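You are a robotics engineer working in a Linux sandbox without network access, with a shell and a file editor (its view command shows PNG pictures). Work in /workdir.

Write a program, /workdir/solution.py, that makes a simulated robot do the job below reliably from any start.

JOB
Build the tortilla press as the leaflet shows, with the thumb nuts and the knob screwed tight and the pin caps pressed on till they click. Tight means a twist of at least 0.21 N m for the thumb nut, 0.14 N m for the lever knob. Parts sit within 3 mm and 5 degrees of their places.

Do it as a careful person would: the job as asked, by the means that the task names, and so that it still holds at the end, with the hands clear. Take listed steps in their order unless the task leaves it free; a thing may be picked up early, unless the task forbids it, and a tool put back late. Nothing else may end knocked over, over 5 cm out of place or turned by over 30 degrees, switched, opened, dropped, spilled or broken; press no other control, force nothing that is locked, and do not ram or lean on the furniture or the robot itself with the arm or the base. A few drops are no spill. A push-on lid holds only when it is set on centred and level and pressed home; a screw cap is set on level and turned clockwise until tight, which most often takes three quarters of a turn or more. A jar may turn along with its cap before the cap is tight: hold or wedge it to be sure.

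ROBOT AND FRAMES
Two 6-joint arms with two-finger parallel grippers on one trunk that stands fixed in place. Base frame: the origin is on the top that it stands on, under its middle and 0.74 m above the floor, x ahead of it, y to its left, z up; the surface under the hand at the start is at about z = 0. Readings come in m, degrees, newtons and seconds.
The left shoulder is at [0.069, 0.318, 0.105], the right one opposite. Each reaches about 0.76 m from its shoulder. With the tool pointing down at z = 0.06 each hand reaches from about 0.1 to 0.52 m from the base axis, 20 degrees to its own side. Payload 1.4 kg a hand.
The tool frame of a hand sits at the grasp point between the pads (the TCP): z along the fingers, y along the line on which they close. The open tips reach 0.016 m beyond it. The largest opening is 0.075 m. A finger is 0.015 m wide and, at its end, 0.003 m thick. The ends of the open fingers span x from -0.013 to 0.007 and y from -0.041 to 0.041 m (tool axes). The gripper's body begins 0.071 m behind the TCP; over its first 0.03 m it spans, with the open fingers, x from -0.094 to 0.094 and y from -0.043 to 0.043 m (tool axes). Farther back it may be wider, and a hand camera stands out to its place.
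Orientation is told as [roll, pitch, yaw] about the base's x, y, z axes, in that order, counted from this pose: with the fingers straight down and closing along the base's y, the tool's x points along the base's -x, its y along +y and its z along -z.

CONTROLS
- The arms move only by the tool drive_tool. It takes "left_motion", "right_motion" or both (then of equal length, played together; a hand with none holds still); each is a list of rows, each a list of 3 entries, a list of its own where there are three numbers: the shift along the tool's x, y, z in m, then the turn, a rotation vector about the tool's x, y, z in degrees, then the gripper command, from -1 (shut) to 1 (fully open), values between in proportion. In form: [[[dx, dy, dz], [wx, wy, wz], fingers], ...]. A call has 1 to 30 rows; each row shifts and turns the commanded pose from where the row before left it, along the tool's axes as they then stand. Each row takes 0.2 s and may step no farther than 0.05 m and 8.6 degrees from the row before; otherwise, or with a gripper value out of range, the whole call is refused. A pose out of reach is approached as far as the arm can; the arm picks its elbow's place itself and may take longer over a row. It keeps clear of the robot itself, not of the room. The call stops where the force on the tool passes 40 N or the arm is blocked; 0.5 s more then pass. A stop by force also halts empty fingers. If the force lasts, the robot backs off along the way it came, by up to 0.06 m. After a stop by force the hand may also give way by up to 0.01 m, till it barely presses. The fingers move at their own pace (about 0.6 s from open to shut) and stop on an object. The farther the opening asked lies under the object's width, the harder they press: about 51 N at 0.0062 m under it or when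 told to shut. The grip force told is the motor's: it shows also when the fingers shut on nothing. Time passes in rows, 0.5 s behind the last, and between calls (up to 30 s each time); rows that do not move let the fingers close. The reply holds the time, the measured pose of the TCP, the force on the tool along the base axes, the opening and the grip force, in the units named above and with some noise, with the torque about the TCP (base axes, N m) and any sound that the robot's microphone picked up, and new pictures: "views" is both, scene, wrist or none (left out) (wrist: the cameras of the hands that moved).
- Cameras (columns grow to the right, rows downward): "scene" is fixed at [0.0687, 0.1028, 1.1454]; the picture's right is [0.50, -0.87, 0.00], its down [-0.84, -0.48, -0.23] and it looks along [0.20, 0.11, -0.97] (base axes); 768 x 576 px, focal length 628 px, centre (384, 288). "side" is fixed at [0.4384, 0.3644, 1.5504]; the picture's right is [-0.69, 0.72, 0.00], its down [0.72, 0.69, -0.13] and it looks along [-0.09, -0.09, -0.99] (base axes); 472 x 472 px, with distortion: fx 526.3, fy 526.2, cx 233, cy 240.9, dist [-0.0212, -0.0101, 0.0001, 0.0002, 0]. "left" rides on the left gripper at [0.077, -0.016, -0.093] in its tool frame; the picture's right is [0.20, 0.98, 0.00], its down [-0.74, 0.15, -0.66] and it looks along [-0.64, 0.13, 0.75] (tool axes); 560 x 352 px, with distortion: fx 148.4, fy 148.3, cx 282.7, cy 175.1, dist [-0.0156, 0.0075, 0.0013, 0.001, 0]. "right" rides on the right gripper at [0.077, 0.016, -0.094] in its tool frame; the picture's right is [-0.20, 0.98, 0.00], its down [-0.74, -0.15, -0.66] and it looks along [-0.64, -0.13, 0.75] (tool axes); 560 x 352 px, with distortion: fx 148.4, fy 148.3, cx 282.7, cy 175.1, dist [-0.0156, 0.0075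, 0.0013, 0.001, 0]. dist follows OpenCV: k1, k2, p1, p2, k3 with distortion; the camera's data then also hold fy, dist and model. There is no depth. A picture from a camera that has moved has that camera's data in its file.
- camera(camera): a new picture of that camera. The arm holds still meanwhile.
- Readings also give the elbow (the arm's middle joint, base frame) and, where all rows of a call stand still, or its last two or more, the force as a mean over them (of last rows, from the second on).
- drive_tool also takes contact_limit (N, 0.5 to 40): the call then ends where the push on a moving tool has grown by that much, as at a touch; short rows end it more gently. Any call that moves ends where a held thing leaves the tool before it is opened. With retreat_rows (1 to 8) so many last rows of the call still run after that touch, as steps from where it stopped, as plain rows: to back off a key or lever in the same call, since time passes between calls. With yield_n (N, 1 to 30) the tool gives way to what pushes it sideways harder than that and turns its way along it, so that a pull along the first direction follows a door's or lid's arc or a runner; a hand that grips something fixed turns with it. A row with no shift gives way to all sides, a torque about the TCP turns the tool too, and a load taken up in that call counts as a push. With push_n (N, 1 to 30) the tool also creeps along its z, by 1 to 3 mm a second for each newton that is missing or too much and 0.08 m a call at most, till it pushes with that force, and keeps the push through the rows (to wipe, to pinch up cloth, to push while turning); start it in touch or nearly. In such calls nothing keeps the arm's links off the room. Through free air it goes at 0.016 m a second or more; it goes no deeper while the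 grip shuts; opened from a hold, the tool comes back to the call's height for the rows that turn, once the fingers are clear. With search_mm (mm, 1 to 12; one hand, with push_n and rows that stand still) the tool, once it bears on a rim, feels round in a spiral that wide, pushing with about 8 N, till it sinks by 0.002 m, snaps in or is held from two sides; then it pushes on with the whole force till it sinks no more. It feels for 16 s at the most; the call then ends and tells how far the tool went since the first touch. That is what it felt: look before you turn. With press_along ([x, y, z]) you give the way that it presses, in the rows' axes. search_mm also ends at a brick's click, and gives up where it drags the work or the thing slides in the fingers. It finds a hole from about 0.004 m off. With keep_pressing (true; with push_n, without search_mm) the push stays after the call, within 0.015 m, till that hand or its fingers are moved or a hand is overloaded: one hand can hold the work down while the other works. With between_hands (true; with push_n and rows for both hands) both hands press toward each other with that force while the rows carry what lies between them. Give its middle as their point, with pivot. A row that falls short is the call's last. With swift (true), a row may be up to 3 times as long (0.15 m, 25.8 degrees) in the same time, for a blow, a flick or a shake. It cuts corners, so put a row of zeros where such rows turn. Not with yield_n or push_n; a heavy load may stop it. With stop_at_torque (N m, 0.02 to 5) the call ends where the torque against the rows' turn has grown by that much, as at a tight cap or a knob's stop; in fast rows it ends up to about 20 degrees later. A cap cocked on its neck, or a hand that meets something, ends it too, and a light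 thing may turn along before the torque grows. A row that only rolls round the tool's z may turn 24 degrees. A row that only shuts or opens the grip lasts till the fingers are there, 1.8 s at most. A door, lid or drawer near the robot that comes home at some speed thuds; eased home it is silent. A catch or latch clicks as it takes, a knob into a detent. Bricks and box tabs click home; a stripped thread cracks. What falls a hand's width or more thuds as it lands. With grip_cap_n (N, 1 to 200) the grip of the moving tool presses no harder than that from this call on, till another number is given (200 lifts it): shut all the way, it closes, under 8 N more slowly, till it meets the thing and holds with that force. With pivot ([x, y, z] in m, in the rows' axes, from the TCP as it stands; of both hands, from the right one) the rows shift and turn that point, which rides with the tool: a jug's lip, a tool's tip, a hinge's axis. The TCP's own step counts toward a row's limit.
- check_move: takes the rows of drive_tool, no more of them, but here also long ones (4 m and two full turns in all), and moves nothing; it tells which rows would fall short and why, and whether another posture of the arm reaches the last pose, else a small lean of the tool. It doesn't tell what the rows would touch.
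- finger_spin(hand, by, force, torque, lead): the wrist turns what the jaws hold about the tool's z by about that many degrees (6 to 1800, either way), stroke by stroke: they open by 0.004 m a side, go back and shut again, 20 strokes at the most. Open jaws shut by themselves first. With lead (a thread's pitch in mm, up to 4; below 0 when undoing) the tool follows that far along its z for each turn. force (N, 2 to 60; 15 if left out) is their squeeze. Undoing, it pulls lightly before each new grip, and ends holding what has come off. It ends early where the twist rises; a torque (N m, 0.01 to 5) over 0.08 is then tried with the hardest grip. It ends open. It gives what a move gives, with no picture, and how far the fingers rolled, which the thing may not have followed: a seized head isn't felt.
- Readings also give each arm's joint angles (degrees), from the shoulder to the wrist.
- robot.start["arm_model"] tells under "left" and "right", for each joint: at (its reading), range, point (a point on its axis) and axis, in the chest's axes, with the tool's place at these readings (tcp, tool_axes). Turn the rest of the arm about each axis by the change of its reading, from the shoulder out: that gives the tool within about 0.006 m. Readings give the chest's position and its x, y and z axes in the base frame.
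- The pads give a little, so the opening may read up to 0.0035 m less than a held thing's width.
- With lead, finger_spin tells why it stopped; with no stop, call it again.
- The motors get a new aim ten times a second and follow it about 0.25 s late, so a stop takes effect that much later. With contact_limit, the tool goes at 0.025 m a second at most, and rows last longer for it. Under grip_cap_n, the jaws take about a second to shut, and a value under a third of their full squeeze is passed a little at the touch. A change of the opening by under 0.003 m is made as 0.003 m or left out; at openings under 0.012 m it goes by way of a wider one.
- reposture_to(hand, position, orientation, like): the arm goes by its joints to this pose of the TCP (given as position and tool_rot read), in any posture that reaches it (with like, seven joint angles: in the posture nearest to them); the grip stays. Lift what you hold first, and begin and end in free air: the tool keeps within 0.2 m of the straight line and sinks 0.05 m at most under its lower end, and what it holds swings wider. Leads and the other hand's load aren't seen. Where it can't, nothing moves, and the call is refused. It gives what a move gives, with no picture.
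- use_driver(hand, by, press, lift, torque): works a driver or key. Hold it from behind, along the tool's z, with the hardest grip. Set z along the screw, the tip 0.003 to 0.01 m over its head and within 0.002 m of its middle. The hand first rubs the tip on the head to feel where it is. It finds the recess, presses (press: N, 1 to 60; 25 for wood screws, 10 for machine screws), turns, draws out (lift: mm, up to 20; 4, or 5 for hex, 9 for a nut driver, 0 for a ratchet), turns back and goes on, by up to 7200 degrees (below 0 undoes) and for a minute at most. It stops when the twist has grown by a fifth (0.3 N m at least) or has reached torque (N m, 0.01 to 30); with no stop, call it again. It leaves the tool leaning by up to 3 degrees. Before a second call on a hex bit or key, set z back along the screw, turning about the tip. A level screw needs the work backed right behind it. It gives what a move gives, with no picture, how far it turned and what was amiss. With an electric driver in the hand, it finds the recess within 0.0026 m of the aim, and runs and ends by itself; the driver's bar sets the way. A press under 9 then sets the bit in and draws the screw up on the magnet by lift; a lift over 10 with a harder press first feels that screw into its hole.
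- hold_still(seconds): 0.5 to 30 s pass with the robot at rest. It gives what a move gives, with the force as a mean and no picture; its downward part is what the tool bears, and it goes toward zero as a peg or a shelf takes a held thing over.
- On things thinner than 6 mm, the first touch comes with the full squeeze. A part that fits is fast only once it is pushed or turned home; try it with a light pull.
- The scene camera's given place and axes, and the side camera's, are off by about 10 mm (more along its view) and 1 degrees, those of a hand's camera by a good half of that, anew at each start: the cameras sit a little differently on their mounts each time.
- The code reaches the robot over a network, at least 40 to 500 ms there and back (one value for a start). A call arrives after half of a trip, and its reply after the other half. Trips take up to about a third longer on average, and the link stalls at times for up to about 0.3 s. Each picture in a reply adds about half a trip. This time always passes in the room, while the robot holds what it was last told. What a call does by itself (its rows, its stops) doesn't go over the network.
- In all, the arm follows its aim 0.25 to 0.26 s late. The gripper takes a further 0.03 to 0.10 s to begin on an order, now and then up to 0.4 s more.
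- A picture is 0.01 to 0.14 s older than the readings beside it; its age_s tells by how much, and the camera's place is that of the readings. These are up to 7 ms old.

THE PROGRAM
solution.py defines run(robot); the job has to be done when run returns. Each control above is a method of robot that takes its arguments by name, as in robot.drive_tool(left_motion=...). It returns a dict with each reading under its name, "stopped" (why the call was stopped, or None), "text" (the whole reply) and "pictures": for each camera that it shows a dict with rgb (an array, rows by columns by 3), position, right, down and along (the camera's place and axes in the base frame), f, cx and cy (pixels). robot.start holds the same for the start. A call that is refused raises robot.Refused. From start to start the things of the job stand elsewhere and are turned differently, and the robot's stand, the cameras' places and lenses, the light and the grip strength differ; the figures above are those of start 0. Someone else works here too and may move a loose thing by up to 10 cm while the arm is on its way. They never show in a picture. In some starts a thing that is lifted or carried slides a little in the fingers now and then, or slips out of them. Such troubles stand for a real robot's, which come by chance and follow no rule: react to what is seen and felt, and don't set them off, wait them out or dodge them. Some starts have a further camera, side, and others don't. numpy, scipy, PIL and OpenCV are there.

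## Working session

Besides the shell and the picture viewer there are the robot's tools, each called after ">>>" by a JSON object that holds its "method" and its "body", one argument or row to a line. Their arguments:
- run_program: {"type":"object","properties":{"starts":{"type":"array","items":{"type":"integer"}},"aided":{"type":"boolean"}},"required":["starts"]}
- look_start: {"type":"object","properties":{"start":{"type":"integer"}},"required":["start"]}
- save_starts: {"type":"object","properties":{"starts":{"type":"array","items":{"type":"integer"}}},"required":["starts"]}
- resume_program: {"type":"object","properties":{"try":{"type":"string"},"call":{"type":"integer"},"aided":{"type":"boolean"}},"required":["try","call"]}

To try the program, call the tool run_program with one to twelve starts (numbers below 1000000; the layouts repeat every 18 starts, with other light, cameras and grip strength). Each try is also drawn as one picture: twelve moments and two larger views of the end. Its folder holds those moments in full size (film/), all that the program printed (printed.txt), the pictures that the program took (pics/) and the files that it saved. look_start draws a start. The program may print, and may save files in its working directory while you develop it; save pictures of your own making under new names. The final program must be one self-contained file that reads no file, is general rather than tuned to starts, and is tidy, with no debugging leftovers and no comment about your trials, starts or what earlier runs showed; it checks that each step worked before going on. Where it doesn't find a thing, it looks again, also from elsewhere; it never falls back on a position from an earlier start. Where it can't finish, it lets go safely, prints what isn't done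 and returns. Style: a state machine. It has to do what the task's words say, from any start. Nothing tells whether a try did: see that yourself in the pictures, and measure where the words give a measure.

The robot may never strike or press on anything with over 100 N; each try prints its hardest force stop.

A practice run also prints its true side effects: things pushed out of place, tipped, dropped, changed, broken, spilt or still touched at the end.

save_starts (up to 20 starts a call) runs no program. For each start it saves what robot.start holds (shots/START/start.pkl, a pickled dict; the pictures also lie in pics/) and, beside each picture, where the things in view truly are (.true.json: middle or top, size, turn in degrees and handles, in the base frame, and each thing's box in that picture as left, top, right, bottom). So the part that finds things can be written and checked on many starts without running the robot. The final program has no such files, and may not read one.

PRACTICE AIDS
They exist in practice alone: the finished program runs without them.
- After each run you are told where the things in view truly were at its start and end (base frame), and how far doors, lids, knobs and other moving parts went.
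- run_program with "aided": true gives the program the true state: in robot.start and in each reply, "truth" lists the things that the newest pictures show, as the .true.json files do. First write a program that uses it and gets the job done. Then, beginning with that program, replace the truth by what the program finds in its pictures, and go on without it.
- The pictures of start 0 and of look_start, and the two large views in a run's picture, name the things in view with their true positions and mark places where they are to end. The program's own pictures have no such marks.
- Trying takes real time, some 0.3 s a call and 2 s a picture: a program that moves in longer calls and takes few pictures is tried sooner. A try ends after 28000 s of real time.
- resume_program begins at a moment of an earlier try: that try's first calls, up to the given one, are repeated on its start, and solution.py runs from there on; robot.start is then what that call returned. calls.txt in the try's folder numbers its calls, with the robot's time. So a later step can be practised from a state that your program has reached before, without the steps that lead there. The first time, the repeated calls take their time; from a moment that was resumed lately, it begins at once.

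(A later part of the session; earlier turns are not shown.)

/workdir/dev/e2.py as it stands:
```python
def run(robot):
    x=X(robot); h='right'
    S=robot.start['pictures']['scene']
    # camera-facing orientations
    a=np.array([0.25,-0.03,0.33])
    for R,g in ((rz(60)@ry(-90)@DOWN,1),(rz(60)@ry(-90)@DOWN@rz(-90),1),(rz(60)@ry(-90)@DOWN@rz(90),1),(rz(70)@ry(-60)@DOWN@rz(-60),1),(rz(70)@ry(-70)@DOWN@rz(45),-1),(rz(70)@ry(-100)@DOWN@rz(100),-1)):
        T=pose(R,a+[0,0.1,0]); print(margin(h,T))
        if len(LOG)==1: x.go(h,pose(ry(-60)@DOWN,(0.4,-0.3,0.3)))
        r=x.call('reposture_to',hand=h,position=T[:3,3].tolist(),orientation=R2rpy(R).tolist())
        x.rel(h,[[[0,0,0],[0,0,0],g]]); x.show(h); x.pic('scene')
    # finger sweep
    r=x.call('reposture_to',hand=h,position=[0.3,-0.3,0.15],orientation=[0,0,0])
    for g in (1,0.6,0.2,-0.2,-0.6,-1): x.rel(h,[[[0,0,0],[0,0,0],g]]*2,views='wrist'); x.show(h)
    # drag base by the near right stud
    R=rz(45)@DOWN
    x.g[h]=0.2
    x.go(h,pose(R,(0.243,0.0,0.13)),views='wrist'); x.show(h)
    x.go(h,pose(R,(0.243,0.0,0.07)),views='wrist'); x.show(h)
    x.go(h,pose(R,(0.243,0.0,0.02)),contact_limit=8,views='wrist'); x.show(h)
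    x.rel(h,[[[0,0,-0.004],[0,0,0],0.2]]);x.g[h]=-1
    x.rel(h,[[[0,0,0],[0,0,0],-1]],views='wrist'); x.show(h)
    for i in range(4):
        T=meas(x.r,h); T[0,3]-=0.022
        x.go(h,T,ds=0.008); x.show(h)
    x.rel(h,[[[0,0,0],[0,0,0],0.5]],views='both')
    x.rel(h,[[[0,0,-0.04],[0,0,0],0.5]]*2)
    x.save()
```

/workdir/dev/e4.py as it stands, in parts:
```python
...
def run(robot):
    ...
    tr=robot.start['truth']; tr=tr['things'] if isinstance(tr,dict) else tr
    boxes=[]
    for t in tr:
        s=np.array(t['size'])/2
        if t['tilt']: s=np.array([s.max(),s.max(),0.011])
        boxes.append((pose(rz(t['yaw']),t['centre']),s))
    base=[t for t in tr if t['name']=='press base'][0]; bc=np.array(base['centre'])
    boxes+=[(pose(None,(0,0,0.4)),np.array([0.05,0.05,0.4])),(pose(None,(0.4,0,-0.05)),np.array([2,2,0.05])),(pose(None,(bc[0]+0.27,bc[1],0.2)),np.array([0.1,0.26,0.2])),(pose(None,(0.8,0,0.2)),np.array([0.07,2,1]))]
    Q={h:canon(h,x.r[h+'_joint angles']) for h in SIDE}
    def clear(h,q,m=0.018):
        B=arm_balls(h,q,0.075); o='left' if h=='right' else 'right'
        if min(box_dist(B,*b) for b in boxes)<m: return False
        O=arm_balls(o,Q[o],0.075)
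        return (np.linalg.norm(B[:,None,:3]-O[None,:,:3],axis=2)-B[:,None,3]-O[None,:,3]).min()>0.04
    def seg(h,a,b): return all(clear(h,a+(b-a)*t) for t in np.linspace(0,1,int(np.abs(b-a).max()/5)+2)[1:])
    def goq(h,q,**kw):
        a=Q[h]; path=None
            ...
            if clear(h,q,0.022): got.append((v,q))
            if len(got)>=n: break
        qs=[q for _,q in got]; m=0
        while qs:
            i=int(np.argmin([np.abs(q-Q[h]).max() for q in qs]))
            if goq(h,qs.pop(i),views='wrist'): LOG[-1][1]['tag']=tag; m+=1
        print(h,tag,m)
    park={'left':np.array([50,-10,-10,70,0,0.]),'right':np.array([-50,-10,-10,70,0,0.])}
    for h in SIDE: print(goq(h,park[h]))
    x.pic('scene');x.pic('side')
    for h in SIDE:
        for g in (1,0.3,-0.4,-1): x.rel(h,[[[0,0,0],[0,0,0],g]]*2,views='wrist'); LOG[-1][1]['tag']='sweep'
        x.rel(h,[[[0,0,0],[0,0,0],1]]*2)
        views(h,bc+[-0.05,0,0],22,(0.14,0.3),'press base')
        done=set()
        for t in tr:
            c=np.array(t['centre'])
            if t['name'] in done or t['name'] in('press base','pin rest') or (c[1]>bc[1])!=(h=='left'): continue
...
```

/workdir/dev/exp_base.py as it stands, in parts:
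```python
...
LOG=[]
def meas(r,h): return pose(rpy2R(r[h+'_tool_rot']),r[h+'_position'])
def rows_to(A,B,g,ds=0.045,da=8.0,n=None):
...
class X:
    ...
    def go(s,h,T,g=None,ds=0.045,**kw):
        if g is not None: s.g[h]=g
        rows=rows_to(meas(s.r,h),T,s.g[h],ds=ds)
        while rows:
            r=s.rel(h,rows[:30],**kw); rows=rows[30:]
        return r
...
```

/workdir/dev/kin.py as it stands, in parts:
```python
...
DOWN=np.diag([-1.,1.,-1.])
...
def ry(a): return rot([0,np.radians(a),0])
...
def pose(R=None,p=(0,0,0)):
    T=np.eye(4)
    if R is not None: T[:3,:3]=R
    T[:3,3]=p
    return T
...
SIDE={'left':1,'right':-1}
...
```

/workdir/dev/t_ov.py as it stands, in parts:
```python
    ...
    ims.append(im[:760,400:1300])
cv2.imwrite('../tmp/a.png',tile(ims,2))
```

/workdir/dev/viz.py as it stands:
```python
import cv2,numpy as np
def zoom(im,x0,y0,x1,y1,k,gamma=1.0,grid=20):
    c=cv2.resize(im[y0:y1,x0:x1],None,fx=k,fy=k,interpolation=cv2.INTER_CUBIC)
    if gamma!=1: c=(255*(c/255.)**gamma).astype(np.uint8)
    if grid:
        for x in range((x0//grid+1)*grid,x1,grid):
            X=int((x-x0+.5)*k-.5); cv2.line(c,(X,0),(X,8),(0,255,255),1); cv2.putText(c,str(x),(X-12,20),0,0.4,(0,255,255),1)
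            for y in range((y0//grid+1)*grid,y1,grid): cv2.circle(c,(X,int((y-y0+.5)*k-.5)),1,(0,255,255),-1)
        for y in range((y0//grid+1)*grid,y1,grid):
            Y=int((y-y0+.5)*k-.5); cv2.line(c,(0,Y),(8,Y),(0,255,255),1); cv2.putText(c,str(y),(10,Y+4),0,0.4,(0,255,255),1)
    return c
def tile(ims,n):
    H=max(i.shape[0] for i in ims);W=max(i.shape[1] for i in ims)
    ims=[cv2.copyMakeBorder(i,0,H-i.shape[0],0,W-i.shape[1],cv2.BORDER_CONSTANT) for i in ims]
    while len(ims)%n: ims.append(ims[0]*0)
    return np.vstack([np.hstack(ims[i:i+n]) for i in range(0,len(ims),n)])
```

>>> {"method": "run_program", "body": {
  "starts": [4,13],
  "aided": true
}}

```text
start 4: the program ran to its end; ended at 221 s after 69 calls; force stops 0; side effects: none; picture: runs/007_start4/film.png
truly, at the start (base frame, m): press base middle [0.365, 0.055, 0.021], turned -90.0 degrees; hinge bracket middle [0.225, 0.415, 0.025], turned 111.0 degrees; lever bracket middle [0.156, -0.19, 0.046], turned -176.0 degrees; pressing plate middle [0.489, 0.477, 0.031], turned 1.0 degrees; pivot pin middle [0.428, 0.251, 0.011], turned 21.0 degrees; wear pad middle [0.372, -0.251, 0.009], turned -128.0 degrees; press lever middle [0.372, -0.432, 0.017], turned 69.0 degrees; pivot pin middle [0.487, 0.238, 0.011], turned 21.0 degrees; thumb nut middle [0.113, 0.098, 0.008], turned 131.0 degrees; thumb nut middle [0.399, -0.151, 0.008], turned -117.0 degrees; thumb nut middle [0.2, -0.133, 0.008], turned -106.0 degrees; thumb nut middle [0.516, -0.252, 0.008], turned 173.0 degrees; pin cap middle [0.231, -0.089, 0.011], turned -30.0 degrees; pin cap middle [0.306, -0.087, 0.011], turned -23.0 degrees; lever knob middle [0.458, -0.12, 0.017], turned 1.0 degrees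; pin rest middle [0.455, 0.234, 0.007], turned -103.0 degrees
truly, at the end (base frame, m): press base middle [0.365, 0.055, 0.021], turned -90.0 degrees; hinge bracket middle [0.225, 0.415, 0.025], turned 111.0 degrees; lever bracket middle [0.156, -0.19, 0.046], turned -176.0 degrees; pressing plate middle [0.489, 0.477, 0.031], turned 1.0 degrees; pivot pin middle [0.428, 0.251, 0.011], turned 21.0 degrees; wear pad middle [0.372, -0.251, 0.009], turned -128.0 degrees; press lever middle [0.372, -0.432, 0.017], turned 69.0 degrees; pivot pin middle [0.487, 0.238, 0.011], turned 21.0 degrees; thumb nut middle [0.113, 0.098, 0.008], turned 131.0 degrees; thumb nut middle [0.399, -0.151, 0.008], turned -117.0 degrees; thumb nut middle [0.2, -0.133, 0.008], turned -106.0 degrees; thumb nut middle [0.516, -0.252, 0.008], turned 173.0 degrees; pin cap middle [0.231, -0.089, 0.011], turned -30.0 degrees; pin cap middle [0.306, -0.087, 0.011], turned -23.0 degrees; lever knob middle [0.458, -0.12, 0.017], turned 1.0 degrees; pin rest middle [0.455, 0.234, 0.007], turned -103.0 degrees
False
True
left press base 0
left hinge bracket 0
left pressing plate 0
left pivot pin 0
left thumb nut 0
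right press base 22
right lever bracket 4
right wear pad 7
right press lever 7
right thumb nut 6
right pin cap 3
right lever knob 3

start 13: the program ran to its end; ended at 203 s after 63 calls; force stops 0; side effects: none; picture: runs/007_start13/film.png
truly, at the start (base frame, m): press base middle [0.311, 0.042, 0.021], turned -84.0 degrees; hinge bracket middle [0.194, 0.382, 0.025], turned -180.0 degrees; lever bracket middle [0.233, -0.162, 0.046], turned -6.0 degrees; pressing plate middle [0.459, 0.417, 0.031], turned -88.0 degrees; pivot pin middle [0.376, 0.227, 0.011], turned 50.0 degrees; wear pad middle [0.299, -0.251, 0.009], turned 5.0 degrees; press lever middle [0.261, -0.462, 0.017], turned 143.0 degrees; pivot pin middle [0.433, 0.244, 0.011], turned 50.0 degrees; thumb nut middle [0.205, 0.195, 0.008], turned 153.0 degrees; thumb nut middle [0.509, 0.155, 0.008], turned 55.0 degrees; thumb nut middle [0.118, -0.195, 0.008], turned -166.0 degrees; thumb nut middle [0.407, -0.22, 0.008], turned -107.0 degrees; pin cap middle [0.261, -0.109, 0.011], turned -24.0 degrees; pin cap middle [0.374, -0.132, 0.011], turned -42.0 degrees; lever knob middle [0.474, -0.286, 0.017], turned 180.0 degrees; pin rest middle [0.408, 0.225, 0.007], turned -73.0 degrees
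truly, at the end (base frame, m): press base middle [0.311, 0.042, 0.021], turned -84.0 degrees; hinge bracket middle [0.194, 0.382, 0.025], turned -180.0 degrees; lever bracket middle [0.233, -0.162, 0.046], turned -6.0 degrees; pressing plate middle [0.459, 0.417, 0.031], turned -88.0 degrees; pivot pin middle [0.376, 0.227, 0.011], turned 50.0 degrees; wear pad middle [0.299, -0.251, 0.009], turned 5.0 degrees; press lever middle [0.261, -0.462, 0.017], turned 143.0 degrees; pivot pin middle [0.433, 0.244, 0.011], turned 50.0 degrees; thumb nut middle [0.205, 0.195, 0.008], turned 153.0 degrees; thumb nut middle [0.509, 0.155, 0.008], turned 55.0 degrees; thumb nut middle [0.118, -0.195, 0.008], turned -166.0 degrees; thumb nut middle [0.407, -0.22, 0.008], turned -107.0 degrees; pin cap middle [0.261, -0.109, 0.011], turned -24.0 degrees; pin cap middle [0.374, -0.132, 0.011], turned -42.0 degrees; lever knob middle [0.474, -0.286, 0.017], turned 180.0 degrees; pin rest middle [0.408, 0.225, 0.007], turned -73.0 degrees
False
True
left press base 0
left hinge bracket 0
left pressing plate 0
left pivot pin 0
left thumb nut 0
right press base 22
right lever bracket 3
right wear pad 5
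right press lever 7
right thumb nut 4
right pin cap 0
right lever knob 4
```

```bash
cd /workdir/dev; python3 - <<'E'
s=open('e4.py').read()
s=s.replace("    Q={h:canon","    x.go('left',pose(ry(-20)@DOWN,(0.38,0.3,0.2)))\n    Q={h:canon").replace("    for h in SIDE:\n        for g in","    for h in ['left']:\n        for g in")
open('e4b.py','w').write(s)
E
cat kin.py exp_base.py plan0.py e4b.py > ../solution.py
cat > t_crop.py <<'E'
import sys,pickle
from kin import *
from viz import *
run=sys.argv[1]; names=sys.argv[2].split(','); R=int(sys.argv[3]); k=int(sys.argv[4]); n=int(sys.argv[5])
L=pickle.load(open(f'../runs/{run}/log.pkl','rb'))
tr=L[0][2]['truth']; ims=[]
for i,(nm,kw,r) in enumerate(L):
    if kw.get('tag') in names:
        h=list(r['pictures'])[0]; p=r['pictures'][h]
        best=None
        for t in tr:
            if t['name']==kw['tag']:
                X=np.array([p['right'],p['down'],p['along']])@(t['centre']-p['position'])
                if best is None or np.linalg.norm(X)<np.linalg.norm(best): best=X
        u=(best[:2]/best[2]*148.4+[282,175]).astype(int); x0=max(0,u[0]-R);y0=max(0,u[1]-R)
        im=zoom(p['rgb'][:,:,::-1],x0,y0,x0+2*R,y0+2*R,k,0.75,0)[::-1,::-1].copy(); cv2.putText(im,str(i),(5,20),0,0.7,(0,255,255),2); ims.append(im)
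cv2.imwrite('../tmp/a.png',tile(ims[:int(sys.argv[6]) if len(sys.argv)>6 else 99],n))
E
python3 t_crop.py 007_start4 "thumb nut,pin cap,lever knob,wear pad" 55 3 5
```

```text
(no output)
```

View /workdir/tmp/a.png

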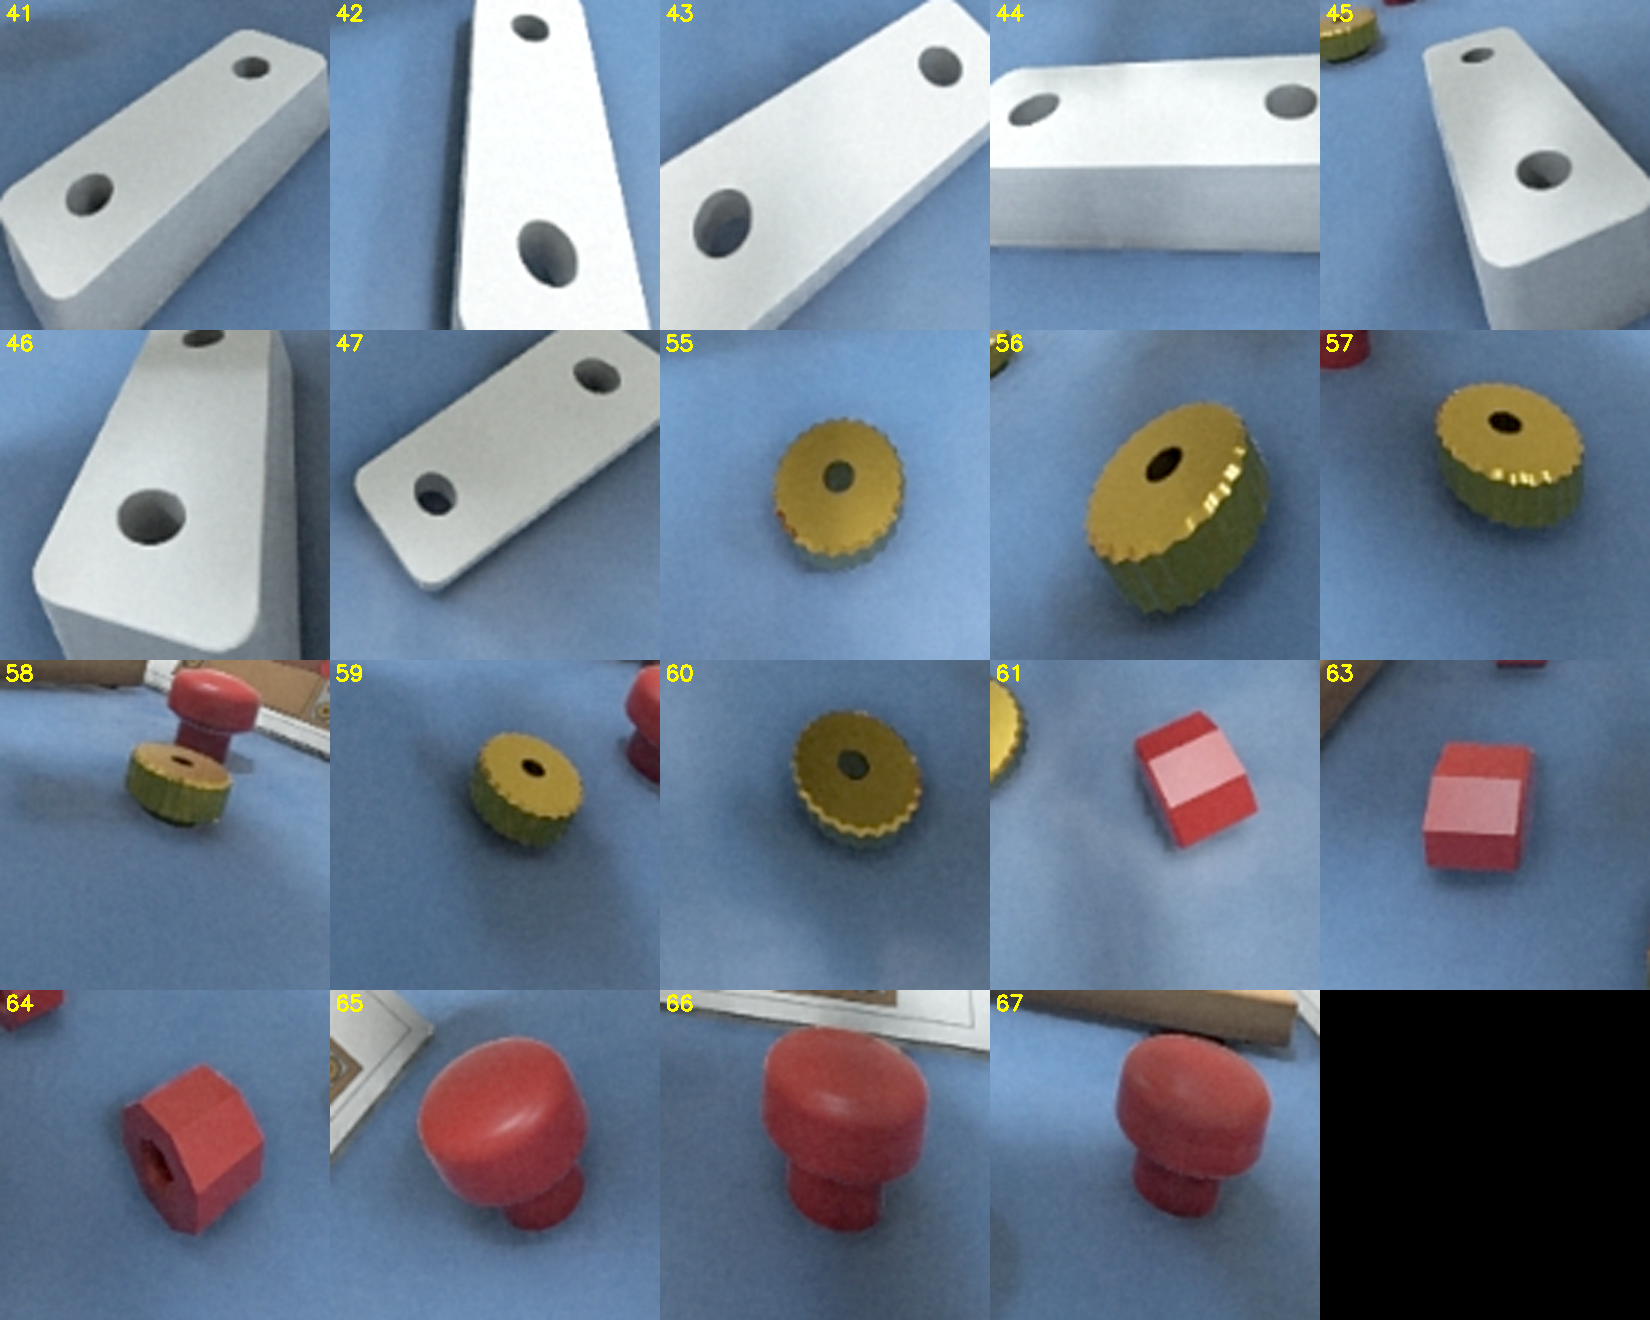

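>>> {"method": "run_program", "body": {
  "starts": [4,13],
  "aided": true
}}

```text
start 4: the program ran to its end; ended at 169 s after 55 calls; force stops 0; side effects: none; picture: runs/008_start4/film.png
truly, at the start (base frame, m): press base middle [0.365, 0.055, 0.021], turned -90.0 degrees; hinge bracket middle [0.225, 0.415, 0.025], turned 111.0 degrees; lever bracket middle [0.156, -0.19, 0.046], turned -176.0 degrees; pressing plate middle [0.489, 0.477, 0.031], turned 1.0 degrees; pivot pin middle [0.428, 0.251, 0.011], turned 21.0 degrees; wear pad middle [0.372, -0.251, 0.009], turned -128.0 degrees; press lever middle [0.372, -0.432, 0.017], turned 69.0 degrees; pivot pin middle [0.487, 0.238, 0.011], turned 21.0 degrees; thumb nut middle [0.113, 0.098, 0.008], turned 131.0 degrees; thumb nut middle [0.399, -0.151, 0.008], turned -117.0 degrees; thumb nut middle [0.2, -0.133, 0.008], turned -106.0 degrees; thumb nut middle [0.516, -0.252, 0.008], turned 173.0 degrees; pin cap middle [0.231, -0.089, 0.011], turned -30.0 degrees; pin cap middle [0.306, -0.087, 0.011], turned -23.0 degrees; lever knob middle [0.458, -0.12, 0.017], turned 1.0 degrees; pin rest middle [0.455, 0.234, 0.007], turned -103.0 degrees
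truly, at the end (base frame, m): press base middle [0.365, 0.055, 0.021], turned -90.0 degrees; hinge bracket middle [0.193, 0.461, 0.025], turned 109.0 degrees; lever bracket middle [0.156, -0.19, 0.046], turned -176.0 degrees; pressing plate middle [0.489, 0.477, 0.031], turned 1.0 degrees; pivot pin middle [0.428, 0.251, 0.011], turned 21.0 degrees; wear pad middle [0.372, -0.251, 0.009], turned -128.0 degrees; press lever middle [0.372, -0.432, 0.017], turned 69.0 degrees; pivot pin middle [0.487, 0.238, 0.011], turned 21.0 degrees; thumb nut middle [0.113, 0.098, 0.008], turned 131.0 degrees; thumb nut middle [0.399, -0.151, 0.008], turned -117.0 degrees; thumb nut middle [0.2, -0.133, 0.008], turned -106.0 degrees; thumb nut middle [0.516, -0.252, 0.008], turned 173.0 degrees; pin cap middle [0.231, -0.089, 0.011], turned -30.0 degrees; pin cap middle [0.306, -0.087, 0.011], turned -23.0 degrees; lever knob middle [0.458, -0.12, 0.017], turned 1.0 degrees
True
True
left press base 22
left hinge bracket 7
left pressing plate 6
left pivot pin 4
left thumb nut 4

start 13: the program ran to its end; ended at 181 s after 60 calls; force stops 0; side effects: none; picture: runs/008_start13/film.png
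truly, at the start (base frame, m): press base middle [0.311, 0.042, 0.021], turned -84.0 degrees; hinge bracket middle [0.194, 0.382, 0.025], turned -180.0 degrees; lever bracket middle [0.233, -0.162, 0.046], turned -6.0 degrees; pressing plate middle [0.459, 0.417, 0.031], turned -88.0 degrees; pivot pin middle [0.376, 0.227, 0.011], turned 50.0 degrees; wear pad middle [0.299, -0.251, 0.009], turned 5.0 degrees; press lever middle [0.261, -0.462, 0.017], turned 143.0 degrees; pivot pin middle [0.433, 0.244, 0.011], turned 50.0 degrees; thumb nut middle [0.205, 0.195, 0.008], turned 153.0 degrees; thumb nut middle [0.509, 0.155, 0.008], turned 55.0 degrees; thumb nut middle [0.118, -0.195, 0.008], turned -166.0 degrees; thumb nut middle [0.407, -0.22, 0.008], turned -107.0 degrees; pin cap middle [0.261, -0.109, 0.011], turned -24.0 degrees; pin cap middle [0.374, -0.132, 0.011], turned -42.0 degrees; lever knob middle [0.474, -0.286, 0.017], turned 180.0 degrees; pin rest middle [0.408, 0.225, 0.007], turned -73.0 degrees
truly, at the end (base frame, m): press base middle [0.311, 0.042, 0.021], turned -84.0 degrees; hinge bracket middle [0.194, 0.382, 0.025], turned -180.0 degrees; lever bracket middle [0.233, -0.162, 0.046], turned -6.0 degrees; pressing plate middle [0.459, 0.417, 0.031], turned -88.0 degrees; pivot pin middle [0.376, 0.227, 0.011], turned 50.0 degrees; wear pad middle [0.299, -0.251, 0.009], turned 5.0 degrees; press lever middle [0.261, -0.462, 0.017], turned 143.0 degrees; pivot pin middle [0.433, 0.244, 0.011], turned 50.0 degrees; thumb nut middle [0.205, 0.195, 0.008], turned 153.0 degrees; thumb nut middle [0.509, 0.155, 0.008], turned 55.0 degrees; thumb nut middle [0.118, -0.195, 0.008], turned -166.0 degrees; thumb nut middle [0.407, -0.22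, 0.008], turned -107.0 degrees; pin cap middle [0.261, -0.109, 0.011], turned -24.0 degrees; pin cap middle [0.374, -0.132, 0.011], turned -42.0 degrees; lever knob middle [0.474, -0.286, 0.017], turned 180.0 degrees
True
True
left press base 22
left hinge bracket 7
left pressing plate 5
left pivot pin 4
left thumb nut 7
```

```bash
cd /workdir/dev; python3 t_crop.py 008_start4 "hinge bracket,pivot pin" 90 2 4 12; cp ../tmp/a.png ../tmp/b.png; python3 t_crop.py 007_start4 "lever bracket,press lever" 175 1 4 12; cp ../tmp/a.png ../tmp/c.png;  python3 t_crop.py 008_start4 "pressing plate" 135 2 3 6
```

```text
(no output)
```

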